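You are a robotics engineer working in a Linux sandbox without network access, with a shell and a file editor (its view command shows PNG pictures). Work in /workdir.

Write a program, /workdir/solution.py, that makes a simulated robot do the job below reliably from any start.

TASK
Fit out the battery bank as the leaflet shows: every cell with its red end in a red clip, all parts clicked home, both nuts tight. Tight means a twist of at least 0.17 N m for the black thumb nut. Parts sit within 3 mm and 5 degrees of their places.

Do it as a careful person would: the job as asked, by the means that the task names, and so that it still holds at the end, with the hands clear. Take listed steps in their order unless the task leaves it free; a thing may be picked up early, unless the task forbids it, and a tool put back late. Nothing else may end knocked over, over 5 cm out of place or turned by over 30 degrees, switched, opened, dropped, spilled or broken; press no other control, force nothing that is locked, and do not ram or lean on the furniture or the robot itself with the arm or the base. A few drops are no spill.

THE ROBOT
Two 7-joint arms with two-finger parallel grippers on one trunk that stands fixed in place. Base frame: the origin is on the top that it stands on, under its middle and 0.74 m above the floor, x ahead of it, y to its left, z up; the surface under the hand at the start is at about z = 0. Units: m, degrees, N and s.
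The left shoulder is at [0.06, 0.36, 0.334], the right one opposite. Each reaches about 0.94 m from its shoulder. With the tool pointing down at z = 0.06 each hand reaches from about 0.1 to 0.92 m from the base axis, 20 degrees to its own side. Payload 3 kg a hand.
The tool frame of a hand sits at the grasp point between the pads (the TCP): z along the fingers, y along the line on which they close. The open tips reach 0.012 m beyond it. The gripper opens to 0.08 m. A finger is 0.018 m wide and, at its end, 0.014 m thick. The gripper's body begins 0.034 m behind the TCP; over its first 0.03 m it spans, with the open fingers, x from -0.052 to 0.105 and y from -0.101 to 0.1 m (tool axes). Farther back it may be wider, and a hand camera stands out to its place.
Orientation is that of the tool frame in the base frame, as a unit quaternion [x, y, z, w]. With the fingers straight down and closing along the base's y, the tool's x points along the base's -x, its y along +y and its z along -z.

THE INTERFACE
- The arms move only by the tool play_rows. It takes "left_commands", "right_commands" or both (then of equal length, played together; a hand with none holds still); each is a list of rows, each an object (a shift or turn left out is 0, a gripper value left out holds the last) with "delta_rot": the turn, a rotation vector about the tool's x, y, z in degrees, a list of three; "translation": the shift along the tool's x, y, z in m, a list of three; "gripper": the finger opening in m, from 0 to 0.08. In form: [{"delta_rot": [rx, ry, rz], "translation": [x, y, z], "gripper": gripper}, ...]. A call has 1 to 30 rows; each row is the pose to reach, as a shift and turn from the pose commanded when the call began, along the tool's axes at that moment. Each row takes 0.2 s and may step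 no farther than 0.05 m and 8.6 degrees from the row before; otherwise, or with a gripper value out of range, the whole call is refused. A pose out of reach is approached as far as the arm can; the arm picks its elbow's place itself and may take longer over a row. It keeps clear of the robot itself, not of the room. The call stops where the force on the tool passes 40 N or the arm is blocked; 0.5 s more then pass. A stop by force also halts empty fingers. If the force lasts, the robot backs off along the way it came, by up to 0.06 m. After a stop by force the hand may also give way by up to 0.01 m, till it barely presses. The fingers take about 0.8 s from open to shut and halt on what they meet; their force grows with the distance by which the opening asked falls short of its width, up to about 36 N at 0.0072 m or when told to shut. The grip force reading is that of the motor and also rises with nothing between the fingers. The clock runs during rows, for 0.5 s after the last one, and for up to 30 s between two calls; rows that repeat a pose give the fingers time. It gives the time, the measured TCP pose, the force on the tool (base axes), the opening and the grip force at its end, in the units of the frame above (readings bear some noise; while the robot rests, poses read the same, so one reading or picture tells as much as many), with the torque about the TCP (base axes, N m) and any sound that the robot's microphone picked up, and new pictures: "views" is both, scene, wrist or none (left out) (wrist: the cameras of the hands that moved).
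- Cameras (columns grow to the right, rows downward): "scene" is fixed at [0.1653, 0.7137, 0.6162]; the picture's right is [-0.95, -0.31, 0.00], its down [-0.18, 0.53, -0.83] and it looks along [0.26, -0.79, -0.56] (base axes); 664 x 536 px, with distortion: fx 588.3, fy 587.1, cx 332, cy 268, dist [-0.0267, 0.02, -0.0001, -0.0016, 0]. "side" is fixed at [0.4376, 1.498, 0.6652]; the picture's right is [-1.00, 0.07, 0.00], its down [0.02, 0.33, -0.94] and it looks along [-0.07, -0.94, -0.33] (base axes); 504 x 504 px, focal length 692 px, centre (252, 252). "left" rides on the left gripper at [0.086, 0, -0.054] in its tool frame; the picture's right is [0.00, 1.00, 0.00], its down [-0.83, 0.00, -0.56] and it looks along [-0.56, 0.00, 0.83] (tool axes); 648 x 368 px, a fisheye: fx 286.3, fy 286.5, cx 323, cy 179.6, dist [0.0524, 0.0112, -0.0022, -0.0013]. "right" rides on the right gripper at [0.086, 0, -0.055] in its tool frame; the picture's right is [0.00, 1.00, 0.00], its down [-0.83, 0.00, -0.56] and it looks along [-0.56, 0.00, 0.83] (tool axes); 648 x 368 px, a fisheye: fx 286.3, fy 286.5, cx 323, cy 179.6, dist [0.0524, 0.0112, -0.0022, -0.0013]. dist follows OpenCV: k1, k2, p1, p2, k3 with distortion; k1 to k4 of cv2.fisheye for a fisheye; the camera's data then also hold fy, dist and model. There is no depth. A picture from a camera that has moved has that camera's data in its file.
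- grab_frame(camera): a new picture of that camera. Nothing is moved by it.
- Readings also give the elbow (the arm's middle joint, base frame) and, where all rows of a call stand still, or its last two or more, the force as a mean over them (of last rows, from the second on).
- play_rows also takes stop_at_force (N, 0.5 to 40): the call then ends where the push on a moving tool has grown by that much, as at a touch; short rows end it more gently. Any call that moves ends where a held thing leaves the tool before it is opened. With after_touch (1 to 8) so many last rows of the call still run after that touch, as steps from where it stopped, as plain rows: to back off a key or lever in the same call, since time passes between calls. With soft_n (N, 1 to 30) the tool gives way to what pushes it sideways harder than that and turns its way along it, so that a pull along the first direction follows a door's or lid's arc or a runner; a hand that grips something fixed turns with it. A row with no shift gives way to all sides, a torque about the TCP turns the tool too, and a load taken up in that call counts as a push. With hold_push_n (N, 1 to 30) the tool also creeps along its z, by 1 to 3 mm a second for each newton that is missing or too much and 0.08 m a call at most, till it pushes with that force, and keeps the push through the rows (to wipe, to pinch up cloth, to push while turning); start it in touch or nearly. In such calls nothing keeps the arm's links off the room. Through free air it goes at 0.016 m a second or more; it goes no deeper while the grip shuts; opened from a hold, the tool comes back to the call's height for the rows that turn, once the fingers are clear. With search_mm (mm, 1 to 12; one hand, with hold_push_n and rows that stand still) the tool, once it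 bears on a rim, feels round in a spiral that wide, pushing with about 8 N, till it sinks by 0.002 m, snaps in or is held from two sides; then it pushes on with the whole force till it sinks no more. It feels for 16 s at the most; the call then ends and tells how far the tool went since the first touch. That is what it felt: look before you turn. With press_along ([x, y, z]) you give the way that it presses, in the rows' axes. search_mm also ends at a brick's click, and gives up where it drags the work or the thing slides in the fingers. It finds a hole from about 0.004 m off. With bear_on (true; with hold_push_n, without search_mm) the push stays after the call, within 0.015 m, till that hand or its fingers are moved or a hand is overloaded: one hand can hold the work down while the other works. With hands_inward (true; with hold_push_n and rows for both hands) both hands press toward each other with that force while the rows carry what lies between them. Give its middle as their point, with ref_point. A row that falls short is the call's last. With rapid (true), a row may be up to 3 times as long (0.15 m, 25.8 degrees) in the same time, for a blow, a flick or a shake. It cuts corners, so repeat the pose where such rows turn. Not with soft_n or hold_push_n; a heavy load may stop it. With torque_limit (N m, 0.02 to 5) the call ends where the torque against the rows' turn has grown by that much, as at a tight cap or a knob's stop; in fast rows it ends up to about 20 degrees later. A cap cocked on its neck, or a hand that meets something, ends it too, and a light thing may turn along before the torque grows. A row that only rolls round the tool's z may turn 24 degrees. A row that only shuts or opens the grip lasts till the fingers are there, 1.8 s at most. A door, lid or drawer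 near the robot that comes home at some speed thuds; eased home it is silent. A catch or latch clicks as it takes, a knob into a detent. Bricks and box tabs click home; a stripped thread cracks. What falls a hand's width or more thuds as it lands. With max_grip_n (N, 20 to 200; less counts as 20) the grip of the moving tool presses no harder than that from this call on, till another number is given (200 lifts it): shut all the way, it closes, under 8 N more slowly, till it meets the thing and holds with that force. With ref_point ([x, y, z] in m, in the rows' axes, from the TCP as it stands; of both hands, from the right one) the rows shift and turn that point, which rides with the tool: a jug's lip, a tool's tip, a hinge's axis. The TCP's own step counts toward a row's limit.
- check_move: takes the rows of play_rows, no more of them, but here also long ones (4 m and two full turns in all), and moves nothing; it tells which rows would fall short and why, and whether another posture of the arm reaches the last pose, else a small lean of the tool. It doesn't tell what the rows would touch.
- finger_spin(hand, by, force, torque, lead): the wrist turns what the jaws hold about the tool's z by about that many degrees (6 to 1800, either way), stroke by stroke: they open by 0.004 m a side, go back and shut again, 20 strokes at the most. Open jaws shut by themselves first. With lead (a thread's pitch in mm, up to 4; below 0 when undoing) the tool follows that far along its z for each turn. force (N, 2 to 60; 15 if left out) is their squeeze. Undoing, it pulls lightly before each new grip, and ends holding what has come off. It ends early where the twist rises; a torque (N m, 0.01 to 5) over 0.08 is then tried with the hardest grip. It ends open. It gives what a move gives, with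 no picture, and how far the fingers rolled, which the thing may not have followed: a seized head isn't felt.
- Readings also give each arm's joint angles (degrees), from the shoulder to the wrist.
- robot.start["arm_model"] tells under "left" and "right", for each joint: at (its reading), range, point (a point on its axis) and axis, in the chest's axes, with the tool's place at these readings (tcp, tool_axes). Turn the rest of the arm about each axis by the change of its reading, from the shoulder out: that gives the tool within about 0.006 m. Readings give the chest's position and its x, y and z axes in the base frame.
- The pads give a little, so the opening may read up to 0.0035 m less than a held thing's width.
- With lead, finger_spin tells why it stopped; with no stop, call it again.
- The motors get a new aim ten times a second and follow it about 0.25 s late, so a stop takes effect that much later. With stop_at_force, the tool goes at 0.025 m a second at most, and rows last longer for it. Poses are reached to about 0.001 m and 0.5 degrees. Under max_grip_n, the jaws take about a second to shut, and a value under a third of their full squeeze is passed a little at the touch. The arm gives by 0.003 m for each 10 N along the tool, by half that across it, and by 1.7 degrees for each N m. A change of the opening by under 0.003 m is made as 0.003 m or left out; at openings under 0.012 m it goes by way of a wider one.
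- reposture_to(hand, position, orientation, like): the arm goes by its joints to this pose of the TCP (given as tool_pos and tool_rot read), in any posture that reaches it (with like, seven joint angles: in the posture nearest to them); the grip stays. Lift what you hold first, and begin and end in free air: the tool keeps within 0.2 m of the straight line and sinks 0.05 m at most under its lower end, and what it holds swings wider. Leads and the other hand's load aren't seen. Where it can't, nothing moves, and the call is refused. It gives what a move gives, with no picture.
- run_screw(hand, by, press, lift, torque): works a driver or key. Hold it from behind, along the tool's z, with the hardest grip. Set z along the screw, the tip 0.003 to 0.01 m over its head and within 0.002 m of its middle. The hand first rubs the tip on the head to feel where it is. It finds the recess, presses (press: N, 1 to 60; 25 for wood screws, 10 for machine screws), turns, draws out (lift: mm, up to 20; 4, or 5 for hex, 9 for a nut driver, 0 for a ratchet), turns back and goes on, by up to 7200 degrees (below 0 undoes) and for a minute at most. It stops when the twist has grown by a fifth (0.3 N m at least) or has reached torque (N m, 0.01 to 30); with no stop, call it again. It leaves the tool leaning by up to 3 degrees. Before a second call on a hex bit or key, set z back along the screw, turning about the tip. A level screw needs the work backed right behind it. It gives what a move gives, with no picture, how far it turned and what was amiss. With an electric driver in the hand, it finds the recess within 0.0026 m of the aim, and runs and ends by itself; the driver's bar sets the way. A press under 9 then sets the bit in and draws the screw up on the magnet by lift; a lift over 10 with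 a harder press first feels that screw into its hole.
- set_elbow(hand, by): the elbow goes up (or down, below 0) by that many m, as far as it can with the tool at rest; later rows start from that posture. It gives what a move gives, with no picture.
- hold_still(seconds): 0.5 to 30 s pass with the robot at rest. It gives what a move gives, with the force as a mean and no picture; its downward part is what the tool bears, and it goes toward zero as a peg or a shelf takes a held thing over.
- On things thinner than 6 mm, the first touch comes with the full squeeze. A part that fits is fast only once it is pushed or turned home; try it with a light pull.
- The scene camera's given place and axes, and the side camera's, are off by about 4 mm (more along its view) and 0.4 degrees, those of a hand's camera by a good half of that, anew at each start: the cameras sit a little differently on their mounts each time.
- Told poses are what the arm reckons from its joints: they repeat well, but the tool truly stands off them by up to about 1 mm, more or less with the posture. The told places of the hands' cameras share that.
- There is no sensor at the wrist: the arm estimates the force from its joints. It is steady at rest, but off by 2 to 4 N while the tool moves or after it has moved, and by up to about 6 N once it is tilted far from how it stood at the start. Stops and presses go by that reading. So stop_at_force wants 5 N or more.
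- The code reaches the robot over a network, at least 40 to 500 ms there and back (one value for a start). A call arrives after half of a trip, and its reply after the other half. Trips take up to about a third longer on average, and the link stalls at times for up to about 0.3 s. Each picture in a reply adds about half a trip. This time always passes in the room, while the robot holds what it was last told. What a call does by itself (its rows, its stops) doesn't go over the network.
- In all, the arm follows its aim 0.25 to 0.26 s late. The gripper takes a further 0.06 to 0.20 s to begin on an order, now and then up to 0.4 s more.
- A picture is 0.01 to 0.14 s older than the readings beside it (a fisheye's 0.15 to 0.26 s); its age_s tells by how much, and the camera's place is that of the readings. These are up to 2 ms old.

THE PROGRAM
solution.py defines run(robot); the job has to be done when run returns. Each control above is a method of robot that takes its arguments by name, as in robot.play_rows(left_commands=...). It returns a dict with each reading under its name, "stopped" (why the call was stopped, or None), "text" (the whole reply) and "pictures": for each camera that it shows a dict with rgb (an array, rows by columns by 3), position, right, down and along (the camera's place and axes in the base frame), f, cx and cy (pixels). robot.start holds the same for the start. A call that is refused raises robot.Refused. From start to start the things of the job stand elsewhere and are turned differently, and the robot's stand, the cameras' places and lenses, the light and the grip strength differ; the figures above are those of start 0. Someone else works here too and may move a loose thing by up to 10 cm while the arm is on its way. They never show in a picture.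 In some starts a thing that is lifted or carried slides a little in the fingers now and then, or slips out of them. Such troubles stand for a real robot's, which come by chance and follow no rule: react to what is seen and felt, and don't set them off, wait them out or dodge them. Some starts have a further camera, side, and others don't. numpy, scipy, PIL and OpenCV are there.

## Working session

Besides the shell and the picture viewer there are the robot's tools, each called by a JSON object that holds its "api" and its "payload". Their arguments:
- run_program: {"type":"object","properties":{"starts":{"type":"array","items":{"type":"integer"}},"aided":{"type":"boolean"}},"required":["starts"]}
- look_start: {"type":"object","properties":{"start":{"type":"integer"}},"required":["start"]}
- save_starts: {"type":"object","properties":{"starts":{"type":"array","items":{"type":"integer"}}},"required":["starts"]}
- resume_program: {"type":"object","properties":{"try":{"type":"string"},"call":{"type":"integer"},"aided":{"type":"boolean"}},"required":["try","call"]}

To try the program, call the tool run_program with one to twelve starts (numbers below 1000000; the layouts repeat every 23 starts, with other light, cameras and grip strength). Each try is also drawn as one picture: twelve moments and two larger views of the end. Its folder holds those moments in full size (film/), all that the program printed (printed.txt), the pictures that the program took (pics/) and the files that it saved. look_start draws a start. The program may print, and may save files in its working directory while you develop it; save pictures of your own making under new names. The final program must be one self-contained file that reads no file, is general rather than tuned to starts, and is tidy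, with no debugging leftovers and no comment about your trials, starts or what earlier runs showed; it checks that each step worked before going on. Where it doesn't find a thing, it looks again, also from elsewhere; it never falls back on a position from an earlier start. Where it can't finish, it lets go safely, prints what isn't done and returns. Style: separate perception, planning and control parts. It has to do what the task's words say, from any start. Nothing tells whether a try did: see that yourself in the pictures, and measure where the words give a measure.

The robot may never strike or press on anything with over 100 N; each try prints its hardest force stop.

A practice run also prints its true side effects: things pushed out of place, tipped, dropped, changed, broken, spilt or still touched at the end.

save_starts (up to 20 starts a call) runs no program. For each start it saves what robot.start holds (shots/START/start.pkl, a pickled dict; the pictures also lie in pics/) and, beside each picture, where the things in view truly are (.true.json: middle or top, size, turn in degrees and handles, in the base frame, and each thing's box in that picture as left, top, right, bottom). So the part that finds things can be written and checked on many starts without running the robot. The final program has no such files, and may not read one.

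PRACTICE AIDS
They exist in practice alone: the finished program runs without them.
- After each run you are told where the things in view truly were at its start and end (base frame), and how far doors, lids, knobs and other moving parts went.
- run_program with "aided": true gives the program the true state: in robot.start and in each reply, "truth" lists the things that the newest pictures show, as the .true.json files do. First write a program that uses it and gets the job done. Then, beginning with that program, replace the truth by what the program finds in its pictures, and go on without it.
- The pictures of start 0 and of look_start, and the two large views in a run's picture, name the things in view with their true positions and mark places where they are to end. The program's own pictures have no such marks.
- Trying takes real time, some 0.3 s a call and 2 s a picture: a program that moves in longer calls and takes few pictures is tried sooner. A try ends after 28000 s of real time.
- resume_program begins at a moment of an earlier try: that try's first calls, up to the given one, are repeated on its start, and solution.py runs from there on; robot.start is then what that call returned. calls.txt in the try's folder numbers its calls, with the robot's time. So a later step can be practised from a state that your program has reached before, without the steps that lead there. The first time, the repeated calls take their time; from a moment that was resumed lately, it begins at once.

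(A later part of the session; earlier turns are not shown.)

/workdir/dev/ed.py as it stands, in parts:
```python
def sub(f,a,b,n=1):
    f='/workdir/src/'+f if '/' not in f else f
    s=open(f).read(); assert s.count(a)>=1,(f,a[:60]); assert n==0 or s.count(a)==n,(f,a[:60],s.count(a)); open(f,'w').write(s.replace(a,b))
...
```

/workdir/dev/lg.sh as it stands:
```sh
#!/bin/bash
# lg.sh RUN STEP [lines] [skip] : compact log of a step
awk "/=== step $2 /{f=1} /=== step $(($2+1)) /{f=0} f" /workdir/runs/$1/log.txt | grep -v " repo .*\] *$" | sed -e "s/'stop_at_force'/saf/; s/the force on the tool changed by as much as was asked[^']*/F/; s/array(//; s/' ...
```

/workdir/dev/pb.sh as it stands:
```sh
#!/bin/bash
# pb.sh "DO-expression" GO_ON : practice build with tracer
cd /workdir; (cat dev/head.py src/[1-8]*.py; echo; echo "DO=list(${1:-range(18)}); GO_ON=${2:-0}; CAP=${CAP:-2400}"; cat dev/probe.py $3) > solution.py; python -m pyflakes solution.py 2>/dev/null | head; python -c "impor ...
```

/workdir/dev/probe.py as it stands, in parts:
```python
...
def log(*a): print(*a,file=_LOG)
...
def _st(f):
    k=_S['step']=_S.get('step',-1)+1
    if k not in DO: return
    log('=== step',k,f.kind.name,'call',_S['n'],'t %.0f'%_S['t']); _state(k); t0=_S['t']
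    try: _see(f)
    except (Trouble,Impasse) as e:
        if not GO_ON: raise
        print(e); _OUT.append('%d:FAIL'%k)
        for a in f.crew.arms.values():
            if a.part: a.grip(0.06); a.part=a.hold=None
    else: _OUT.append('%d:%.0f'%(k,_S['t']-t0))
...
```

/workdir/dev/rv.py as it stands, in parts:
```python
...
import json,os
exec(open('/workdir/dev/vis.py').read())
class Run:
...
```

```bash
cd /workdir; sed -n 24,34p src/30_camera.py; cat src/36_poses.py
```

```text
        return view.cache[key]
    return wrapper


# The colours that a known thing in a picture may show, as a set of bits.
TONES = {colour: 1 << bit for bit, colour in enumerate(
    ("black", "white", "metal", "teal", "blue", "green", "purple", "red", "yellow", "orange"))}
WOODEN, GREY, MOTLEY = 0, TONES["black"] | TONES["white"] | TONES["metal"], sum(TONES.values())


class View:


# ======================================================================================
# Perception: how a part lies
# ======================================================================================

CUBE_TURNS = np.array([frame(rotation=R) for R in Rotation.create_group("O").as_matrix()])
# How far the colours that the shade takes away can be trusted on upright faces.
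SIDES = {"white": 0.25, "black": 0.6, "metal": 0.3}
# How far a part may lie from where it was grasped, in the tool's axes (m and radians).
HELD_SPREAD = np.array([0.0016, 0.0012, 0.0016, 0.006, 0.06, 0.006])
# How far off its reckoned place a camera may be (m).
SLACK = 0.0006


def sketch_merit(kind, views, spot):
    """A function of many frames at the part's middle: the area (mm2) of its colours that it covers, less that of others."""
    layers = []
    for view, solid in itertools.product(views, kind.sketch):
        distance, colour = np.linalg.norm(view.eye - spot), solid.colour or kind.colour
        image = evidence(view, colour) * telling(view, colour, distance - 0.008)
        scale = np.float32((distance / view.focal[0] / MM) ** 2 / len(views))
        layers.append((view, np.cumsum(image, 1) * scale, solid, SIDES.get(colour, 1.0)))
    return lambda frames: sum(covered(view, sums, solid, frames, sides) for view, sums, solid, sides in layers)


def colour_fit(view, kind, pose):
    """The area (mm2) of the part that this view shows in the right colours less that in others, and the area in sight."""
    points, normals, areas, owners = kind.shape.skin
    eye = apply(inv(pose), view.eye)
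    facing = (unit(eye - points) * normals).sum(1)
    chosen = np.flatnonzero(facing > 0.1)
    chosen = chosen[~kind.shape.hides(points[chosen] + normals[chosen] * 2e-5, eye).any(1)]
    pixels = view.project(apply(pose, points[chosen]))
    depth, tone = view.backdrop()
    column, row = np.clip(pixels, 0, [view.width - 1, view.height - 1]).round().astype(int).T
    free = view.inside(pixels) & (depth[row, column] > np.linalg.norm(points[chosen] - eye, axis=1) - 0.004)
    weights, upward = (areas * facing)[chosen] * free, normals[chosen] @ pose[2, :3]
    total = 0.0
    for index, solid in enumerate(kind.shape.solids):
        own, colour = owners[chosen] == index, solid.colour or kind.colour
        if own.any():
            trust = np.clip(SIDES.get(colour, 1) + 1.5 * upward[own], SIDES.get(colour, 1), 1)
            votes = (-view.sample(pixels[own], evidence(view, kind.colour)) if colour == "other"
                     else view.sample(pixels[own], evidence(view, colour)))
            alike = tone[row[own], column[own]] & TONES.get(colour, TONES[kind.colour]) > 0
            total += weights[own] @ np.where(votes > 0, votes * ~alike, votes * trust)
    return total, weights.sum()


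def likelihood(kind, views, pose):
    """How well a pose explains the pictures, in mm2 of colour or their worth in edges."""
    return (sum(colour_fit(view, kind, pose)[0] for view in views) + 3 * support(views, kind.shape, pose).sum()) / len(views)


def lookalikes(kind, pose):
    """The poses at which the part's body fills the same room, one for each way that its pins and print may lie."""
    found = []
    for T in CUBE_TURNS:
        T = frame(kind.middle) @ T @ frame(-kind.middle)
        if (np.abs(np.abs(T[:3, :3]) @ kind.size - kind.size).max() < 0.003
                and not any(np.abs(other @ kind.twins - T).max((1, 2)).min() < 1e-6 for other in found)):
            found.append(T)
    return pose @ np.array(found)


def turned_apart(kind, a, b):
    """The degrees between two poses of a part, less any turn that leaves it the same."""
    traces = np.einsum("nij,ij->n", (a @ kind.twins)[:, :3, :3], b[:3, :3])
    return np.degrees(np.arccos(np.clip((traces.max() - 1) / 2, -1, 1)))


def on_bench(kind, pose, spread=0.0005):
    """A prior for refine: a part that comes near the bench rests on it."""
    grounded = kind.shape.lowest(pose) < 0.003
    return lambda other: np.array([kind.shape.lowest(other) / spread * grounded])


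def polished(kind, views, pose, prior):
    """The pose of a part with due regard for the cameras' small errors, and its likelihood."""
    pose, seen = refine(views, kind.shape, pose, (4, 3, 2, 1.5, 1.5), prior, slack=SLACK)
    return pose, np.mean([likelihood(kind, [view], each) for view, each in zip(views, seen)])


def lying_flat(kind, views, pose, floors):
    """The polished pose and likelihood of a part if it lies still on one face; None if it is tilted off all of them."""
    downs = kind.shape.rests @ pose[:3, :3].T
    down, spot = downs[downs[:, 2].argmin()], apply(pose, kind.middle)
    if down[2] > -np.cos(np.radians(16)):
        return None
    flat = frame(spot) @ turn(np.cross(down, -EZ), np.degrees(np.arccos(min(-down[2], 1)))) @ frame(-spot) @ pose
    sight = np.mean([view.eye - spot for view in views], 0)
    for _ in range(2):
        rise = ground_under(apply(flat, kind.middle), floors) - kind.shape.lowest(flat)
        flat = moved(flat, sight / sight[2] * rise)

    def prior(other):
        return np.r_[apply(other - flat, kind.middle)[2] / 0.0001, (other[:3, :3] @ flat[2, :3])[:2] / 0.001]

    return polished(kind, views, flat, prior)


def rough_poses(kind, views, spot, level, random, count):
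    """Where the part's body may be near a spot: the best pose with each of its axes upright, and leaning ones."""
    merit = sketch_merit(kind, views, spot)
    corners = np.concatenate([solid.corners for solid in kind.sketch])

    def plausible(frames):
        lowest = (frames[:, 2, :3] @ corners.T).min(1) + frames[:, 2, 3]
        return merit(frames) - 6e4 * np.maximum(-lowest, 0) - 2e3 * np.maximum(lowest - level - 0.011, 0)

    poses = []
    for axis in range(4):
        frames = np.array([turn(EZ, yaw) for yaw in random.uniform(0, 360, count)])
        if axis < 3:
            frames = frames @ random.choice(CUBE_TURNS[np.abs(CUBE_TURNS[:, 2, axis]) > 0.5], count)
        else:
            frames[:, :3, :3] = Rotation.random(count, random).as_matrix()
        frames[:, :2, 3] = spot[:2] + random.normal(size=(count, 2)) * 0.005
        frames[:, 2, 3] = random.choice([0, level, level, level + 0.01, 0.017], count) - (frames[:, 2, :3] @ corners.T).min(1)
        frames = frames[np.argsort(-plausible(frames))[:count // 25]]
        frames, merits = climb(plausible, frames, random, 12, 0.004, 18, EZ if axis < 3 else None)
        poses.append((merits[0], frames[0]))
    pivot = frame(kind.sketch[0].middle)
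    frames = np.array([pose @ flip for _, pose in poses for flip in (np.eye(4), pivot @ turn(EZ, 180) @ inv(pivot))[:len(kind.sketch)]])
    frames, merits = climb(plausible, frames, random, 14, 0.003, 12)
    poses += list(zip(merits, frames))[:2]
    best = max(value for value, _ in poses)
    return [pose @ frame(-kind.middle) for value, pose in poses if value >= best - 0.35 * abs(best)]


def fit_part(kind, views, spot, level, random, thorough):
    """Poses of a part that lies near a spot where the ground has this level, with their likelihoods, best first."""
    def ranked(poses):
        heights = np.array([kind.shape.lowest(pose) / MM for pose in poses])
        values = ([likelihood(kind, views, pose) for pose in poses]
                  - 40 * np.maximum(-1.5 - heights, 0) - 12 * np.clip(heights - level / MM - 2, 0, 5))
        return [(values[k], poses[k]) for k in np.argsort(-values)]

    def settled(pose):
        return refine(views, kind.shape, pose, (4, 3, 2, 1.5, 1.5), on_bench(kind, pose))[0]

    bodies = []
    for pose in rough_poses(kind, views, spot, level, random, 150 if thorough else 75):
        if thorough and kind is not LINK:
            pose = refine(views, kind.shape, pose, (4, 3, 2), tags=["body"])[0]
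        if all(turned_apart(kind, other, pose) > 7 for body in bodies for other in body):
            bodies.append(lookalikes(kind, pose))
    poses = np.concatenate(bodies)
    heights = np.array([kind.shape.lowest(pose) for pose in poses])
    found = ranked(poses[heights >= min(heights.max(), -0.006)])
    if thorough:
        found = ranked([settled(pose) for _, pose in found[:7]])
        for _ in range(2):
            middle = frame(kind.middle)
            jolts = [middle @ twist(jolt) @ inv(middle) for jolt in random.normal(size=(4, 6)) * ([0.0012] * 3 + [0.08] * 3)]
            found = sorted(found + ranked([settled(found[0][1] @ jolt) for jolt in jolts]), key=lambda fit: -fit[0])
    return found


def agreement(view, shape, pose):
    """How well a picture bears out a shape's edges at this pose, from -1 to 1."""
    votes = support([view], shape, pose)
    return votes.sum() / (len(votes) + 10)


def fit_held(kind, view, tool, grasp, random):
    """The pose of a part that may have slid and turned between the pads, and the picture's agreement with it."""
    def slide(pose):
        return untwist(inv(tool) @ pose @ grasp) / HELD_SPREAD

    def settled(pose):
        leeway = np.array([1, 0, 1, 0, 1, 0]) * max(np.linalg.norm(slide(pose)[::2]) / 3 - 1, 0) + 1
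        pose, (seen,) = refine([view], kind.shape, pose, (5, 4, 3, 2, 1.5, 1.5), lambda other: slide(other) / leeway, slack=0.0002)
        colour = colour_fit(view, kind, seen)[0] * (kind.colour in HUES)
        return support([view], kind.shape, seen).sum() + colour / 6 - 2 * np.minimum(slide(pose) ** 2, 9).sum(), pose, seen

    best = settled(tool @ inv(grasp))
    for count, scale in enumerate((1.2, 1.2, 0.6, 3.5, 3.5, 2.5, 2.5, 1.2, 0.6)):
        if count == 3 and agreement(view, kind.shape, best[2]) > 0.55:
            break
        jolts = random.normal(size=(5, 6)) * HELD_SPREAD * scale
        best = max([best] + [settled(tool @ twist(jolt) @ inv(tool) @ best[1]) for jolt in jolts], key=lambda fit: fit[0])
    return best[1], agreement(view, kind.shape, best[2])


def fit_shifted(view, shape, pose, spread):
    """The pose of a shape that is turned as thought, but may be shifted by this spread (m, base axes); and the agreement."""
    def prior(other):
        return np.r_[(other - pose)[:3, 3] / spread, untwist(inv(pose) @ other)[3:] / 0.004]

    found, (seen,) = refine([view], shape, pose, (4, 3, 2, 1.5, 1.5), prior, slack=0.0001)
    return found, agreement(view, shape, seen)


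def socket_shift(view, shape, place, hiding):
    """How far off its reckoned place a picture shows a socket, past some boxes; nothing if it doesn't show it."""
    view = copy.copy(view)
    view.boxes = np.array(hiding + view.hands)
    seen, agreed = fit_shifted(view, shape, place, np.array([0.001, 0.001, 0.0005]))
    return (seen - place)[:3, 3] * [1, 1, 0] * (agreed > 0.15)


def shows_in_place(view, kind, place):
    """Whether a picture shows a part in its place."""
    pose, (seen,) = refine([view], kind.shape, place, (4, 3, 2, 1.5), near_pose(place, [0.002] * 3 + [0.05] * 3), slack=SLACK)
    return (is_in_place(kind, pose, place) and agreement(view, kind.shape, seen) > 0.35
            and (kind.colour not in HUES or colour_fit(view, kind, seen)[0] > 0))


def is_in_place(kind, pose, place):
    return np.linalg.norm(apply(pose - place, kind.middle)) < 0.003 and turned_apart(kind, pose, place) < 9
```

```bash
cd /workdir; python - <<'E'
import sys; sys.path.insert(0,'/workdir/dev')
from ed import *
sub('src/30_camera.py','("black", "white", "metal", "teal",','("black", "white", "metal", "wood", "teal",')
sub('dev/probe.py','''    except (Trouble,Impasse) as e:
        if not GO_ON: raise
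        print(e);''','''    except Exception as e:
        if not GO_ON or isinstance(e,SystemError): raise
        if not isinstance(e,(Trouble,Impasse)): traceback.print_exc(limit=-2,file=sys.stdout); log(traceback.format_exc())
        print(e);''')
E
cat dev/ed.py; export OMP_NUM_THREADS=1 OPENBLAS_NUM_THREADS=1; CAP=2600 dev/pb.sh "range(18)" 1; cat dev/feasA.txt dev/feasB.txt; cat dev/sall.sh
```

```text
def sub(f,a,b,n=1):
    f='/workdir/src/'+f if '/' not in f else f
    s=open(f).read(); assert s.count(a)>=1,(f,a[:60]); assert n==0 or s.count(a)==n,(f,a[:60],s.count(a)); open(f,'w').write(s.replace(a,b))
def between(f,a,b,new):
    f='/workdir/src/'+f if '/' not in f else f
    s=open(f).read(); assert s.count(a)==1,(f,a,s.count(a)); i=s.index(a); j=s.index(b,i+1) if b else len(s); open(f,'w').write(s[:i]+new+s[j:])
0 
1 isl:<147 r36:100 rl22/0>[30]
13 blr:<212 r8:11 rl14/0>[56] orf:<157 r4:52 rlr0/0>[29]
export OMP_NUM_THREADS=1 OPENBLAS_NUM_THREADS=1; python s1.py 0,1,2,3,4,5,6,7,8,9,10,11 $1 >/tmp/a.txt 2>&1 & python s1.py 12,13,14,15,16,17,18,19,20,21,22 $1 > /tmp/b.txt 2>&1; wait; cat /tmp/a.txt /tmp/b.txt | cut -c1-330
```

```bash
cd /workdir/dev; export OMP_NUM_THREADS=1 OPENBLAS_NUM_THREADS=1; cat s1.py | head -40; cp cal/s9.pkl /tmp/s9.pkl; time python s1.py 9 high,calib,survey | cut -c1-400; cp /tmp/s9.pkl cal/s9.pkl
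```

```text
from ld import *
import collections
tags=sys.argv[2].split(',')
for i in map(int,sys.argv[1].split(',')):
    d,vs,B=cal_views(i); t0=time.time(); bench=make_bench(i,B)
    for v in vs:
        if v.tag in tags: bench.take_in(dress2(v,bench))
    t1=time.time(); bench.take_stock(); msg=[]; used=set(); cr=[]
    for t in d['truth']:
        k=KINDS[t['name']]; c=np.array(t['centre'])
        near=[x for x in bench.loose if np.linalg.norm((true_centre(x.kind,x.pose)-c)[:2])<0.016]
        if not near: msg.append(f"MISS {k.name} {(apply(inv(B),c)[:2]*1000).round()}")
        for x in near:
            used.add(id(x)); cr.append(x.credence)
            if x.kind is not k: msg.append(f"KIND {k.name} as {x.kind.name} {x.credence:.2f}")
    for x in bench.loose:
        if id(x) not in used and not(x.kind is NUT and x.credence>0.5): msg.append(f"EXTRA {x.kind.name} {(apply(inv(B),x.spot)*1000).round()} {x.credence:.2f}")
    print(i,f'{t1-t0:.0f}+{time.time()-t1:.0f}s nuts',sum(x.kind is NUT and x.credence>0.5 for x in bench.loose),'cr %.2f'%min(cr),'; '.join(msg),flush=True)
    pickle.dump([(x.kind.name,x.pose,x.credence) for x in bench.loose],open(f'cal/s{i}.pkl','wb'))
9 6+18s nuts 2 cr 0.38 
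real	0m25.972s
user	0m14.867s
sys	0m0.454s
```

{"api": "run_program", "payload": {"starts": [32,35,26,37], "aided": true}}

```text
start 32: the program ran to its end; ended at 2601 s after 1140 calls; force stops 15, the hardest at 58 N; side effects: bank link is still touched; picture: runs/023_start32/film.png
truly, at the start (base frame, m): cell cover middle [0.485, -0.489, 0.011], turned -89.0 degrees; yellow fuse middle [0.426, -0.673, 0.005], turned 99.0 degrees; green fuse middle [0.378, -0.883, 0.005], turned -43.0 degrees; orange fuse middle [0.162, -0.449, 0.005], turned -102.0 degrees; blue fuse middle [0.178, -0.657, 0.005], turned 86.0 degrees; black relay middle [0.137, -0.771, 0.014], turned -48.0 degrees; purple relay middle [0.438, -0.874, 0.014], turned -62.0 degrees; volt meter middle [0.435, -0.633, 0.014], turned -4.0 degrees; charging module middle [0.534, -0.737, 0.015], turned 71.0 degrees; isolator link middle [0.243, -0.685, 0.008], turned -176.0 degrees; battery cell middle [0.209, -0.24, 0.015], turned 7.0 degrees; battery cell middle [0.3, -0.255, 0.018], turned 90.0 degrees; battery cell middle [0.34, -0.255, 0.018], turned -90.0 degrees; battery cell middle [0.378, -0.255, 0.018], turned -90.0 degrees; battery cell middle [0.416, -0.255, 0.018], turned 90.0 degrees; battery cell middle [0.439, -0.352, 0.01], turned -47.0 degrees
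truly, at the end (base frame, m): cell cover middle [0.343, -0.447, 0.059], turned -90.0 degrees; yellow fuse middle [0.279, -0.403, 0.031], turned -179.0 degrees; green fuse middle [0.258, -0.373, 0.032], turned 144.0 degrees; orange fuse middle [0.209, -0.381, 0.011], turned 178.0 degrees; blue fuse middle [0.258, -0.458, 0.032], turned 90.0 degrees; black relay middle [0.375, -0.586, 0.034], turned -90.0 degrees; purple relay middle [0.375, -0.635, 0.034], turned -91.0 degrees; volt meter middle [0.317, -0.61, 0.03], turned -90.0 degrees; charging module middle [0.257, -0.61, 0.032], turned -90.0 degrees; isolator link middle [0.378, -0.197, 0.19], turned -135.0 degrees; battery cell middle [0.379, -0.408, 0.029], turned -90.0 degrees; battery cell middle [0.307, -0.408, 0.029], turned -90.0 degrees; battery cell middle [0.343, -0.488, 0.028], turned -90.0 degrees; battery cell middle [0.38, -0.488, 0.028], turned -90.0 degrees; battery cell middle [0.343, -0.408, 0.029], turned -90.0 degrees; battery cell middle [0.307, -0.488, 0.029], turned -90.0 degrees
topped on its way.
Trying again: the left arm was stopped on its way.
the nut could not be put in its place
Trying again: the right hand got no hold of the yellow fuse.
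Trying again: the left arm was stopped on its way.
Trying again: the left arm was stopped on its way.
Traceback (most recent call last):
Refused: row 1 steps farther than a row can; nothing moved
row 1 steps farther than a row can; nothing moved
Trying again: the green fuse is no longer where it was.
Trying again: the green fuse did not find its way in.
Trying again: the green fuse did not find its way in.
Traceback (most recent call last):
Refused: row 1 steps farther than a row can; nothing moved
row 1 steps farther than a row can; nothing moved
Trying again: the orange fuse did not find its way in.
Trying again: the orange fuse did not find its way in.
Trying again: the orange fuse did not find its way in.
Traceback (most recent call last):
Refused: row 1 steps farther than a row can; nothing moved
row 1 steps farther than a row can; nothing moved
Traceback (most recent call last):
  File "solution.py", line 2307, in hop_along
    if not arm.hop(hops[0]):
           ~~~~~~~^^^^^^^^^
  File "solution.py", line 2222, in hop
    self.read(self.robot.reposture_to(hand=self.hand, position=as_list(aim[:3, 3]), like=as_list(joints),
              ~~~~~~~~~~~~~~~~~~~~~~~^^^^^^^^^^^^^^^^^^^^^^^^^^^^^^^^^^^^^^^^^^^^^^^^^^^^^^^^^^^^^^^^^^^^
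  File "solution.py", line 2833, in g
    if _S['t']>CAP: raise SystemError('time cap')
                    ^^^^^^^^^^^^^^^^^^^^^^^^^^^^^
SystemError: time cap
0:53 1:90 2:32 3:42 4:36 5:103 6:93 7:202 8:FAIL 9:98 10:106 11:43 12:44 13:FAIL 14:FAIL 15:FAIL 16:108 | t 2601 pics 247 cpu 337

start 35: the program ran to its end; ended at 1888 s after 986 calls; force stops 1, the hardest at 40 N; side effects: none; picture: runs/023_start35/film.png
truly, at the start (base frame, m): cell cover middle [0.507, -0.121, 0.011], turned -88.0 degrees; yellow fuse middle [0.1, -0.207, 0.005], turned -108.0 degrees; green fuse middle [0.591, -0.429, 0.005], turned 91.0 degrees; orange fuse middle [0.099, -0.47, 0.005], turned -20.0 degrees; blue fuse middle [0.268, -0.46, 0.005], turned 66.0 degrees; black relay middle [0.141, -0.115, 0.014], turned 159.0 degrees; purple relay middle [0.383, -0.549, 0.014], turned 51.0 degrees; volt meter middle [0.376, -0.281, 0.013], turned 0.0 degrees; charging module middle [0.414, -0.492, 0.015], turned -3.0 degrees; isolator link middle [0.51, -0.371, 0.008], turned 133.0 degrees; battery cell middle [0.082, 0.127, 0.011], turned -147.0 degrees; battery cell middle [0.3, 0.145, 0.018], turned 90.0 degrees; battery cell middle [0.34, 0.145, 0.018], turned -90.0 degrees; battery cell middle [0.378, 0.145, 0.018], turned -90.0 degrees; battery cell middle [0.416, 0.145, 0.018], turned 90.0 degrees; battery cell middle [0.498, 0.026, 0.011], turned -163.0 degrees
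truly, at the end (base frame, m): cell cover middle [0.342, -0.048, 0.059], turned -90.0 degrees; yellow fuse middle [0.257, 0.032, 0.032], turned 90.0 degrees; green fuse middle [0.257, 0.002, 0.032], turned 90.0 degrees; orange fuse middle [0.258, -0.028, 0.032], turned -90.0 degrees; blue fuse middle [0.257, -0.058, 0.032], turned -90.0 degrees; black relay middle [0.375, -0.186, 0.034], turned -90.0 degrees; purple relay middle [0.375, -0.235, 0.034], turned -89.0 degrees; volt meter middle [0.317, -0.21, 0.03], turned -90.0 degrees; charging module middle [0.257, -0.21, 0.031], turned -90.0 degrees; isolator link middle [0.257, -0.112, 0.036], turned -90.0 degrees; battery cell middle [0.379, -0.008, 0.029], turned -90.0 degrees; battery cell middle [0.307, -0.008, 0.029], turned -90.0 degrees; battery cell middle [0.343, -0.088, 0.029], turned -90.0 degrees; battery cell middle [0.379, -0.088, 0.028], turned -90.0 degrees; battery cell middle [0.343, -0.008, 0.029], turned -90.0 degrees; battery cell middle [0.307, -0.088, 0.029], turned -90.0 degrees
Trying again: the right hand got no hold of the cell.
Trying again: the right arm was stopped on its way.
Trying again: the right hand did not come to rest on the orange fuse.
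Trying again: the right hand did not come to rest on the isolator link.
All parts are in their places and both nuts are tight.
0:48 1:108 2:24 3:28 4:30 5:29 6:248 7:183 8:198 9:86 10:72 11:53 12:44 13:102 14:92 15:274 16:113 17:100 | t 1888 pics 177 cpu 318

start 26: the program ran to its end; ended at 2605 s after 1214 calls; force stops 6, the hardest at 55 N; side effects: bank link is still touched; picture: runs/023_start26/film.png
truly, at the start (base frame, m): cell cover middle [0.515, -0.36, 0.011], turned -93.0 degrees; yellow fuse middle [0.536, -0.716, 0.005], turned -4.0 degrees; green fuse middle [0.148, -0.44, 0.005], turned -103.0 degrees; orange fuse middle [0.595, -0.668, 0.005], turned -96.0 degrees; blue fuse middle [0.298, -0.849, 0.005], turned 163.0 degrees; black relay middle [0.537, -0.553, 0.014], turned -172.0 degrees; purple relay middle [0.073, -0.582, 0.014], turned -113.0 degrees; volt meter middle [0.385, -0.766, 0.013], turned 32.0 degrees; charging module middle [0.154, -0.628, 0.015], turned 28.0 degrees; isolator link middle [0.463, -0.527, 0.008], turned -170.0 degrees; battery cell middle [0.122, -0.168, 0.011], turned -95.0 degrees; battery cell middle [0.3, -0.155, 0.018], turned 90.0 degrees; battery cell middle [0.34, -0.155, 0.018], turned -90.0 degrees; battery cell middle [0.378, -0.155, 0.018], turned -90.0 degrees; battery cell middle [0.416, -0.155, 0.018], turned 90.0 degrees; battery cell middle [0.499, -0.235, 0.01], turned 16.0 degrees
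truly, at the end (base frame, m): cell cover middle [0.515, -0.36, 0.011], turned -93.0 degrees; yellow fuse middle [0.258, -0.268, 0.032], turned 90.0 degrees; green fuse middle [0.257, -0.298, 0.032], turned -90.0 degrees; orange fuse middle [0.257, -0.328, 0.032], turned -90.0 degrees; blue fuse middle [0.257, -0.358, 0.032], turned -90.0 degrees; black relay middle [0.375, -0.486, 0.034], turned -90.0 degrees; purple relay middle [0.375, -0.535, 0.034], turned -90.0 degrees; volt meter middle [0.317, -0.51, 0.03], turned -90.0 degrees; charging module middle [0.257, -0.51, 0.031], turned -90.0 degrees; isolator link middle [0.257, -0.413, 0.04], turned 90.0 degrees; battery cell middle [0.379, -0.308, 0.028], turned -90.0 degrees; battery cell middle [0.307, -0.308, 0.029], turned -90.0 degrees; battery cell middle [0.307, -0.388, 0.029], turned -90.0 degrees; battery cell middle [0.379, -0.388, 0.029], turned -90.0 degrees; battery cell middle [0.343, -0.308, 0.029], turned -90.0 degrees; battery cell middle [0.343, -0.388, 0.029], turned -90.0 degrees
no cover is to be found
Trying again: the nut has slipped out of the right hand.
Trying again: the nut did not find its way in.
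Trying again: the nut did not find its way in.
Trying again: the nut did not find its way in.
Trying again: the nut did not find its way in.
Trying again: the nut did not find its way in.
Trying again: the nut did not find its way in.
Trying again: the nut did not find its way in.
Trying again: the nut could not be brought to its place as it was held.
Trying again: the nut did not find its way in.
the nut could not be put in its place
Trying again: the black relay did not find its way in.
Trying again: the black relay did not find its way in.
Trying again: the left arm has no way to where it is needed.
Traceback (most recent call last):
  File "solution.py", line 2254, in feel_for_hole
    self.play([np.zeros(6)] * 3, hold_push_n=push, search_mm=reach / MM, press_along=as_list(-self.told[2, :3]))
    ~~~~~~~~~^^^^^^^^^^^^^^^^^^^^^^^^^^^^^^^^^^^^^^^^^^^^^^^^^^^^^^^^^^^^^^^^^^^^^^^^^^^^^^^^^^^^^^^^^^^^^^^^^^^
  File "solution.py", line 2234, in play
    self.read(self.robot.play_rows(**{self.hand + "_commands": rows}, **options), aim)
              ~~~~~~~~~~~~~~~~~~~~^^^^^^^^^^^^^^^^^^^^^^^^^^^^^^^^^^^^^^^^^^^^^^
  File "solution.py", line 2833, in g
    if _S['t']>CAP: raise SystemError('time cap')
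                    ^^^^^^^^^^^^^^^^^^^^^^^^^^^^^
SystemError: time cap
0:104 1:39 2:30 3:36 4:34 5:33 6:FAIL 7:FAIL 8:249 9:225 10:86 11:94 12:43 13:64 14:167 15:106 16:94 | t 2605 pics 268 cpu 342

start 37: the program ran to its end; ended at 2603 s after 1002 calls; force stops 21, the hardest at 56 N; side effects: none; picture: runs/023_start37/film.png
truly, at the start (base frame, m): cell cover middle [0.496, -0.448, 0.011], turned -94.0 degrees; yellow fuse middle [0.176, -0.722, 0.005], turned -34.0 degrees; green fuse middle [0.184, -0.796, 0.005], turned 55.0 degrees; orange fuse middle [0.452, -0.677, 0.005], turned 171.0 degrees; blue fuse middle [0.517, -0.683, 0.005], turned -55.0 degrees; black relay middle [0.507, -0.751, 0.014], turned -12.0 degrees; purple relay middle [0.314, -0.905, 0.014], turned -103.0 degrees; volt meter middle [0.056, -0.79, 0.014], turned 82.0 degrees; charging module middle [0.138, -0.644, 0.015], turned -139.0 degrees; isolator link middle [0.533, -0.821, 0.008], turned 40.0 degrees; battery cell middle [0.262, -0.255, 0.018], turned -90.0 degrees; battery cell middle [0.3, -0.255, 0.018], turned 90.0 degrees; battery cell middle [0.34, -0.255, 0.018], turned -90.0 degrees; battery cell middle [0.378, -0.255, 0.018], turned -90.0 degrees; battery cell middle [0.416, -0.255, 0.018], turned 90.0 degrees; battery cell middle [0.535, -0.247, 0.011], turned -115.0 degrees
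truly, at the end (base frame, m): cell cover middle [0.344, -0.448, 0.059], turned -90.0 degrees; yellow fuse middle [0.176, -0.722, 0.005], turned -34.0 degrees; green fuse middle [0.184, -0.796, 0.005], turned 55.0 degrees; orange fuse middle [0.452, -0.677, 0.005], turned 171.0 degrees; blue fuse middle [0.517, -0.683, 0.005], turned -55.0 degrees; black relay middle [0.375, -0.586, 0.034], turned -90.0 degrees; purple relay middle [0.395, -0.954, 0.014], turned -72.0 degrees; volt meter middle [0.056, -0.79, 0.014], turned 82.0 degrees; charging module middle [0.138, -0.644, 0.015], turned -139.0 degrees; isolator link middle [0.533, -0.821, 0.008], turned 40.0 degrees; battery cell middle [0.343, -0.408, 0.029], turned -90.0 degrees; battery cell middle [0.307, -0.408, 0.029], turned -90.0 degrees; battery cell middle [0.307, -0.488, 0.029], turned -90.0 degrees; battery cell middle [0.343, -0.488, 0.029], turned -90.0 degrees; battery cell middle [0.379, -0.488, 0.029], turned -89.0 degrees; battery cell middle [0.379, -0.408, 0.029], turned -90.0 degrees
Trying again: no way was found to bring the cell to its place.
Trying again: the nut has slipped out of the right hand.
Trying again: the nut could not be brought to its place as it was held.
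Trying again: the nut did not find its way in.
Trying again: the nut did not find its way in.
Trying again: the nut could not be brought to its place as it was held.
Trying again: the nut did not find its way in.
Trying again: the nut did not find its way in.
Trying again: the nut did not find its way in.
Trying again: the nut did not find its way in.
Trying again: the nut did not find its way in.
the nut could not be put in its place
Trying again: the right arm was stopped on its way.
Trying again: the right arm was stopped on its way.
Trying again: the right arm was stopped on its way.
Trying again: the right arm was stopped on its way.
Trying again: the right arm was stopped on its way.
Trying again: the right arm was stopped on its way.
Trying again: the nut is no longer where it was.
Trying again: the left arm was stopped on its way.
Trying again: the left arm was stopped on its way.
Trying again: the left arm was stopped on its way.
the nut could not be put in its place
Traceback (most recent call last):
  File "solution.py", line 2307, in hop_along
    if not arm.hop(hops[0]):
           ~~~~~~~^^^^^^^^^
  File "solution.py", line 2222, in hop
    self.read(self.robot.reposture_to(hand=self.hand, position=as_list(aim[:3, 3]), like=as_list(joints),
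              ~~~~~~~~~~~~~~~~~~~~~~~^^^^^^^^^^^^^^^^^^^^^^^^^^^^^^^^^^^^^^^^^^^^^^^^^^^^^^^^^^^^^^^^^^^^
  File "solution.py", line 2833, in g
    if _S['t']>CAP: raise SystemError('time cap')
                    ^^^^^^^^^^^^^^^^^^^^^^^^^^^^^
SystemError: time cap
0:112 1:36 2:127 3:42 4:157 5:120 6:42 7:FAIL 8:FAIL 9:114 | t 2602 pics 219 cpu 263
```

```bash
cd /workdir; cat dev/feasA.txt dev/feasB.txt; grep -n "TROUBLE\|=== step\|REFUSED" runs/023_start37/log.txt | cut -c1-150 | head -70
```

```text
0 
1 isl:<147 r36:100 rl22/0>[30]
3 nun:NONE grf:<115 r36o:211 rl14/0>[27]
5 yef:<453 stage[ 262 -351] rl14/0>[14] grf:<305 l4o:76 rlr15/0>[42] blf:rlr15/0[40]
6 orf:lrl0/0[16]
8 nun:<599 r36:108 r0/0>[13] blr:<169 r6:212 rlr0/0>[52] blf:rlrl15/0
9 yef:<486 stage[227 247] rl0/30>[13] orf:<133 r36o:212 rl29/15>[16] blf:rlrlrBAD
11 cec:<649 r0:212 l0/0>[19] yef:<249 l4:140 lrl10/0>[12] blf:<399 r4:100 rlr0/0>[18]
12 orf:<114 r52o:76 stage[ 241 -399] rl15/0>[47] blf:<231 r6:28 rlr0/0>[40] isl:<445 r0:76 rl7/0>
13 blr:<212 r8:11 rl14/0>[56] orf:<157 r4:52 rlr0/0>[29]
15 blr:<151 l24:180 rl14/0>[30] yef:<311 stage[ 153 -179] lr14/0>[12] orf:<144 l20:132 lr15/0>[26]
16 orf:<119 r46o:123 rl14/0>[43] blf:rlr15/0[22]
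18 vom:rlr14/0[13] yef:<131 l6o:212 lrl0/0>[31]
19 pur:<141 r45:196 rl14/0>[25] blf:<385 r8:60 rlr0/0>[16]
20 grf:<185 stage[161  73] rlr29/0>[23]
21 yef:<125 r36o:212 rl14/0>[17] grf:<481 r0:20 rl14/0>[7] blf:rlrlrBAD[5]
22 blr:<151 r36:76 rlr45/0>[51] grf:<123 l20:164 lr14/0>[18] blf:<224 r6:28 rlr15/0>[42]
27:=== step 0 cell call 41 t 77
77:=== step 1 cell call 83 t 189
97:=== step 2 cell call 100 t 225
116:TROUBLE no way was found to bring the cell to its place
163:=== step 3 cell call 154 t 352
175:  #164 REFUSED reposture_to right it found no way there; nothing moved [  5. -26. -29. 147. -25.  27.  33.]
188:=== step 4 cell call 175 t 394
201:  #186 REFUSED reposture_to right it found no way there; nothing moved [ 74. -33. -73. 150. -35.  54. -40.]
202:  #187 REFUSED reposture_to right it found no way there; nothing moved [ 80. -13. -70. 157. -91.  23.  19.]
265:=== step 5 cell call 244 t 550
291:  #267 REFUSED reposture_to right it found no way there; nothing moved [-76. -29.  90. 144.  72.  44.  49.]
326:=== step 6 cover call 298 t 671
354:=== step 7 nut call 322 t 713
382:TROUBLE the nut has slipped out of the right hand
454:  #414 REFUSED reposture_to left it found no way there; nothing moved [ 35.  19.  25. 124. 134.  42. -98.]
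477:TROUBLE the nut could not be brought to its place as it was held
505:TROUBLE the nut did not find its way in
524:TROUBLE the nut did not find its way in
568:  #515 REFUSED reposture_to left it found no way there; nothing moved [  52.   43.    2.   97.  135.   59. -154.]
596:  #541 REFUSED reposture_to right it found no way there; nothing moved [ 59.  -1. -72. 148.  52.  57. -75.]
637:TROUBLE the nut could not be brought to its place as it was held
668:  #605 REFUSED reposture_to left it found no way there; nothing moved [  56.   32.    8.   99.  124.   46. -102.]
703:TROUBLE the nut did not find its way in
721:TROUBLE the nut did not find its way in
756:TROUBLE the nut did not find its way in
786:  #710 REFUSED reposture_to right it found no way there; nothing moved [ 72.  31. -89. 162.  64.  36.  44.]
837:TROUBLE the nut did not find its way in
871:TROUBLE the nut did not find its way in
878:=== step 8 nut call 792 t 2070
909:  #820 REFUSED reposture_to right it found no way there; nothing moved [ 72. -24. -57. 153.  52.  51. -84.]
910:  #821 REFUSED reposture_to right it found no way there; nothing moved [  74.  -10.  -59.  163.   48.   28. -120.]
912:TROUBLE the right arm was stopped on its way
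915:  #824 REFUSED reposture_to right it found no way there; nothing moved [ 39. -21. -16. 132.  61.  85. -51.]
916:  #825 REFUSED reposture_to right it found no way there; nothing moved [  57.  -10.  -39.  153.   53.   46. -101.]
918:TROUBLE the right arm was stopped on its way
922:TROUBLE the right arm was stopped on its way
926:TROUBLE the right arm was stopped on its way
930:TROUBLE the right arm was stopped on its way
934:TROUBLE the right arm was stopped on its way
959:TROUBLE the nut is no longer where it was
988:TROUBLE the left arm was stopped on its way
992:TROUBLE the left arm was stopped on its way
1021:TROUBLE the left arm was stopped on its way
1026:=== step 9 black relay call 942 t 2466
1079:=== step 10 purple relay call 991 t 2580
```

```bash
cd /workdir; dev/lg.sh 023_start37 7 110
```

```text
=== step 7 nut call 322 t 713
inspect nut [144.4 -166.7 9.2] -> nut [145.6 -166.2 10.2] cr 1.16 lead 219 flat 1 1.4s view 324
plan nut 296 [(r, 24, 40, 0), (r, 24, 34, 0)] 0.2s
 #325 720 play r {grip: 39.6} p [85.1 -176.9 90.6] f [-1.9 -1.8 -0.8] w 39.6 
last look nut view 328 [0.8 0.4 -0.2] q 0.74 
 #329 728 play r {saf: 8, n: 6, d: [-0.2, 0.9, 50.3])} p [147. -167.4 14.8] f [0.6 0.1 -0.6] w 39.6 
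 #330 730 play r {grip: 0.0} p [146.8 -167.4 14.9] f [0.6 0.2 -0.5] w 23.4 
 #331 732 play r {n: 7, d: [-0.1, 0.1, -50. ])} p [146.8 -167.6 64.6] f [-1.4 0.5 -2.9] w 23.4 
plan nut 1 [(r, 24, None, False), (r, 24, 34, 0)] 0.1s
held nut view 333 [0.5 2.5 -0.6 0.1 3.4 -0. ] q 0.44 0.9s
 #334 738 play r {saf: 8, n: 3, d: [-0.8, -2.1, 22.3])} p [-1.1 -96.5 83.9] f [1.1 -0.6 -1. ] w 23.4 
 #335 740 play r {saf: 8, n: 15, d: [1.5, -0.1, 25.2])} p [-1. -96.6 81.2] f [1.4 -1.6 0.2] w 23.4 {stopped: F}
 #336 741 play r {n: 4, d: [-0.9, -0.7, -24.3])} p [-2.1 -96.1 105.2] f [0.7 -0.3 -0.2] w 23.4 
held nut view 337 [0.6 -0. -0.3 -0. -0.3 -0. ] q 0.45 0.9s
 #338 744 play r {saf: 8, n: 3, d: [0.6, 0.4, 22. ])} p [-1.6 -96.3 82.9] f [-1.3 -1.5 0.6] w 23.4 
 #339 746 play r {saf: 6, n: 14, d: [1.4, -0.1, 23.8])} p [-1.8 -96.3 81.2] f [-1. -1.3 0.9] w 23.4 {stopped: F}
 #340 753 play r {hold_push_n: 12, search_mm: 3.0, n: 3, d: [0., 0., 0.])} p [-0.3 -94.2 67.6] f [-0.1 -0.8 1.1] w 23.4 {stopped: it sank and bears again, or is held from
 #341 755 play r {saf: 8, n: 6, d: [0.4, 0. , 9.2])} p [-0.3 -94.2 67.6] f [-1.4 -1.8 0.6] w 23.4 {stopped: F}
 #342 822 fing r {by: 1000.0} p [-0. -93.7 66.4] f [-0.3 -0.9 0.5] w 37.1 {fingers rolled: 494.0, strokes: 9}
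 #343 891 fing r {by: 1000.0} p [-0.3 -93.6 68.2] f [-0.5 0.1 1. ] w 36.0 {fingers rolled: 1000.0, strokes: 7}
 #344 917 fing r {by: 1000.0} p [-0. -93. 72.7] f [0.1 -2.9 -0.6] w 23.0 {stopped: the force on the tool passed its limit at 40 N (the readings are from , fingers rolled:
 #345 944 fing r {by: 1000.0} p [0.1 -92.8 73.1] f [-2.3 0.8 2.3] w 23.0 {stopped: the force on the tool passed its limit at 40 N (the readings are from , fingers rolled:
 #346 945 play r {grip: 0.0} p [0.1 -92.8 73.2] f [-1.5 1.1 2.6] w 22.3 
 #347 946 play r {n: 12, d: [-5.7, 1. , -31.8])} p [-0.2 -93.9 84.1] f [-0.7 -0.7 -0.8] w 0.0 {stopped: the held thing left the tool; the commanded pose is now the measur
TROUBLE the nut has slipped out of the right hand
 #348 947 play r {grip: 0.0} p [-0.2 -94. 84.1] f [-0.7 -0.8 -0.7] w 0.0 
inspect nut [210.8 -302.7 8.8] -> nut [211.6 -301.1 10.2] cr 1.08 lead 130 flat 1 2.5s view 355
plan nut 106 [(r, 24, 40, 0), (r, 24, 34, 0)] 0.1s
 #356 965 play r {grip: 39.6} p [187.9 -337.6 114.5] f [1.1 -0.7 0.7] w 40.0 
last look nut view 359 [-2.1 -1.7 -0.4] q 0.71 
 #360 974 play r {saf: 8, n: 6, d: [2.6, 0.2, 50.6])} p [210.5 -303.6 14.7] f [-2. -1.4 1.9] w 40.0 
 #361 975 play r {grip: 0.0} p [210.4 -303.5 14.7] f [-2. -1. 1.6] w 22.7 
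 #362 978 play r {n: 7, d: [-0.2, -0.3, -50. ])} p [211.2 -304. 65.1] f [-1.2 -0.2 0.9] w 22.7 
plan nut 1 [(r, 24, None, False), (r, 24, 34, 0)] 0.1s
held nut view 364 [0.3 -0.4 -0.7 -0. 2. -0. ] q 0.53 1.0s
 #365 985 play r {saf: 8, n: 3, d: [-0.4, 0.7, 22.8])} p [0.9 -94. 83.4] f [-1.1 1.4 0.6] w 22.7 
 #366 986 play r {saf: 8, n: 14, d: [0.8, 0. , 24.8])} p [1.3 -94. 81.2] f [-1.3 0.9 0.4] w 22.7 {stopped: F}
 #367 988 play r {n: 4, d: [-0.4, 0.1, -24.2])} p [0.5 -93.8 106.2] f [-1.2 -0.8 1.4] w 22.7 
held nut view 368 [0.7 0.4 -0.3 0. 2.2 0. ] q 0.48 0.9s
 #369 991 play r {saf: 8, n: 3, d: [-0., -1., 23.])} p [2.6 -94.3 83.3] f [-1.2 0.4 0.8] w 22.7 
 #370 992 play r {saf: 6, n: 14, d: [1.6, 0. , 24.2])} p [2.2 -94.6 81.1] f [-1.9 0.1 0.9] w 22.7 {stopped: F}
 #371 995 play r {hold_push_n: 12, search_mm: 3.0, n: 3, d: [0., 0., 0.])} p [0.6 -93.4 79.3] f [-4.8 3.8 18. ] w 22.7 {stopped: the force on the tool passed its limit at
 #372 996 play r {saf: 8, n: 12, d: [1.4, -0.1, 20.9])} p [1.1 -93.4 79.3] f [-1.1 0.3 7.1] w 22.7 {stopped: the force on the tool passed its limit at 50 N (the readings 
 #373 998 play r {n: 4, d: [-1.9, -0.7, -25.8])} p [1.3 -93.6 104.1] f [-0.5 -1.5 0. ] w 22.7 
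held nut view 374 [-0.2 -0.6 -2.1 0.1 2.3 -0. ] q 0.57 0.4s
plan nut 1 [(r, 24, None, False), (l, 24, None, False)] 2.2s
held nut view 377 [0.1 3.3 -1. 0.2 -0.7 -0. ] q 0.51 0.9s
 #378 1010 play l {grip: 34.6} p [22.9 809. 491.1] f [-0.3 0.4 -0.5] w 34.6 
last look nut view 381 [-0.5 -0. -1.1] q 0.12 
 #382 1019 play l {saf: 8, n: 6, d: [0.6, 0.9, 49.7])} p [108.3 235.8 239.3] f [1.5 0.3 -1.7] w 34.6 
 #383 1020 play l {grip: 0.0} p [108.5 236. 239. ] f [1.6 0.2 -1.6] w 23.0 
 #384 1022 play r {grip: 34.6} p [107.7 229.9 239.7] f [-0.3 0.1 -0.1] w 34.9 
 #385 1024 play r {n: 6, d: [0., 0., -50.])} p [107.1 180. 242. ] f [0.5 2.5 0.4] w 34.9 
plan nut 1 [(l, 24, None, False), (r, 24, None, False)] 0.8s
held nut view 389 [-1.3 -0.7 0.7 0. 5.6 -0. ] q 0.19 1.0s
last look nut view 392 [-0.2 -0.3 -0.8] q -0.22 
 #393 1042 play r {saf: 8, n: 6, d: [-0.4, 1.1, 49.3])} p [106.4 125.3 189.7] f [-1.4 -0.2 -0.3] w 34.9 
 #394 1043 play r {grip: 0.0} p [106.3 125.2 189.6] f [-0.8 0.5 -0.2] w 23.0 
 #395 1044 play l {grip: 34.6} p [105.5 136.1 190.1] f [1.4 2.2 -1.2] w 34.9 
 #396 1046 play l {n: 6, d: [0. , 0.2, -50. ])} p [105.7 186.9 190.3] f [0.9 1. -1.1] w 34.9 
plan nut 1 [(r, 24, None, False), (r, 24, 34, 0)] 0.1s
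held nut view 402 [1.8 2.6 0.1 -0. 4.5 0. ] q 0.51 1.0s
plan nut 1 [(r, 24, None, False), (l, 24, None, False)] 2.6s
held nut view 405 [0.3 -0.4 -1.1 -0.1 -0.7 0. ] q 0.64 0.4s
last look nut view 408 [0.7 0. -0.4] q -0.12 
 #409 1078 play l {saf: 8, n: 6, d: [0.7, -0.5, 50.3])} p [36.3 235. 240.8] f [-0.1 1.6 -1.4] w 34.9 
 #410 1080 play l {grip: 0.0} p [36.3 235.7 240. ] f [1.2 1.6 -3.1] w 22.7 
 #411 1082 play r {grip: 34.6} p [35.2 225.7 242.5] f [0.9 -0.2 0.2] w 34.9 
 #412 1084 play r {n: 6, d: [0.1, 0.2, -50. ])} p [35. 176.1 241.2] f [-0.5 1.2 -0.5] w 34.9 
plan nut 1 [(l, 24, None, False), (r, 24, None, False)] 0.7s
 #414 REFUSED reposture_to left it found no way there; nothing moved [35. 19. 25. 124. 134. 42. -98.]
held nut view 418 [-1.2 -0.8 -2.7 0.1 -1.4 0. ] q 0.30 1.2s
last look nut view 421 [0.2 0.1 -1.4] q 0.63 
 #422 1109 play r {saf: 8, n: 6, d: [-0.6, 1.7, 49.7])} p [106.2 128.3 191. ] f [0.6 0.6 1.7] w 34.9 
 #423 1110 play r {grip: 0.0} p [106.1 128.4 191.2] f [0.4 1. 3.2] w 23.0 
 #424 1112 play l {grip: 34.6} p [105.8 135.8 190. ] f [1.4 1.1 -1. ] w 34.9 
 #425 1114 play l {n: 6, d: [-0. , -0.1, -50. ])} p [105.6 185.8 191.1] f [1.4 0.8 -1.3] w 34.9 
plan nut 1 [(r, 24, None, False), (r, 24, 34, 0)] 0.1s
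held nut view 430 [-0. 3. -0.6 0.1 0.8 -0. ] q 0.43 0.9s
plan nut 368 [(r, 24, 40, 0), (r, 24, 34, 0)] 0.2s
 #432 1138 play r {saf: 7, n: 17, d: [1.2, -0. , 60.1])} p [-201.8 -428.4 15.3] f [-0.8 -0.2 0.4] w 23.0 
 #433 1139 play r {grip: 35.6} p [-201.8 -428.5 15.4] f [-0.8 -0.2 0.3] w 36.0 
 #434 1142 play r {n: 7, d: [-1.2, 0.1, -60. ])} p [-201.3 -428.2 75.1] f [1.3 0.3 0.7] w 36.0 
TROUBLE the nut could not be brought to its place as it was held
inspect nut [-203.6 -424.9 10.2] -> nut [-201.3 -426.7 10.2] cr 1.19 lead 191 flat 1 1.2s view 436
plan nut 372 [(r, 24, 40, 0), (r, 24, 34, 0)] 0.2s
 #437 1147 play r {grip: 39.6} p [-197. -426.1 91.2] f [-0.2 -0.9 1.9] w 40.0 
last look nut view 440 [-0.8 -1.9 -0.3] q 0.66 
 #441 1155 play r {saf: 8, n: 6, d: [2.3, -0.7, 50.1])} p [-201.5 -429.8 15.3] f [1.1 -0.8 1. ] w 40.0 
 #442 1156 play r {grip: 0.0} p [-201.4 -429.7 15.4] f [1. -0.5 1.1] w 22.7 
 #443 1159 play r {n: 7, d: [0.1, 0. , -50. ])} p [-201.2 -429.3 65.1] f [0.5 -1. 0.9] w 22.7 
plan nut 1 [(r, 24, None, False), (r, 24, 34, 0)] 0.1s
held nut view 446 [0.1 -0.7 0.2 0. 1.4 -0. ] q 0.60 0.4s
 #447 1166 play r {saf: 8, n: 3, d: [0.7, 1. , 21.5])} p [-0.6 -95.1 85.3] f [-1. -1.2 -0.1] w 22.7 
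 #448 1167 play r {saf: 8, n: 15, d: [0.6, -0.2, 25.3])} p [-0.6 -95.4 82.5] f [-0.2 -1.9 0.1] w 22.7 {stopped: F}
 #449 1169 play r {n: 4, d: [-1.6, 0. , -24.3])} p [-0.5 -94.5 106.7] f [0.8 -0.5 0.9] w 22.7 
held nut view 450 [-0.2 0.1 -0.1 0. 0.5 -0. ] q 0.58 0.4s
 #451 1172 play r {saf: 8, n: 3, d: [0.7, -0.6, 21.9])} p [-0. -94.6 84.9] f [-0.4 -1.7 0.9] w 22.7 
 #452 1173 play r {saf: 6, n: 14, d: [0.7, 0. , 24.3])} p [0.5 -94.8 82.5] f [-0.3 -0.7 1.3] w 22.7 {stopped: F}
 #453 1191 play r {hold_push_n: 12, search_mm: 3.0, n: 3, d: [0., 0., 0.])} p [0.3 -96.9 82.1] f [0.6 -1.8 8. ] w 22.7 {the right tool went since the first touch: [-0.000
 #454 1192 play r {n: 4, d: [-2.3, 1.2, -24.6])} p [-0.9 -95.2 105.1] f [-0.3 0.9 0.5] w 22.7 
held nut view 455 [0.3 -0.2 -0.2 0.1 1.7 -0. ] q 0.58 0.4s
 #456 1195 play r {saf: 8, n: 3, d: [-0.3, -0.5, 20.6])} p [0.8 -94.8 85.2] f [0. -0.5 0.8] w 22.7 
 #457 1197 play r {saf: 6, n: 14, d: [1.3, 0.1, 24.8])} p [0.4 -94.6 82.4] f [0.1 -1.5 2.5] w 22.7 {stopped: F}
 #458 1214 play r {hold_push_n: 12, search_mm: 3.0, n: 3, d: [0., 0., 0.])} p [3.5 -94. 82.1] f [-1.4 3. 9.4] w 22.7 {the right tool went since the first touch: [0.0029, 
 #459 1216 play r {n: 4, d: [0.8, 2.9, -24.5])} p [-1.3 -95.2 104.4] f [-0.7 -1.1 0. ] w 22.7 
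TROUBLE the nut did not find its way in
 #460 1217 play r {grip: 0.0} p [-1.1 -95.1 104.2] f [-0.8 -1.1 -0.1] w 22.7 
plan nut 1 [(r, 24, None, False), (r, 24, 34, 4)] 0.1s
held nut view 462 [1.4 0.4 -0.1 0.1 2.6 -0. ] q 0.62 1.0s
```

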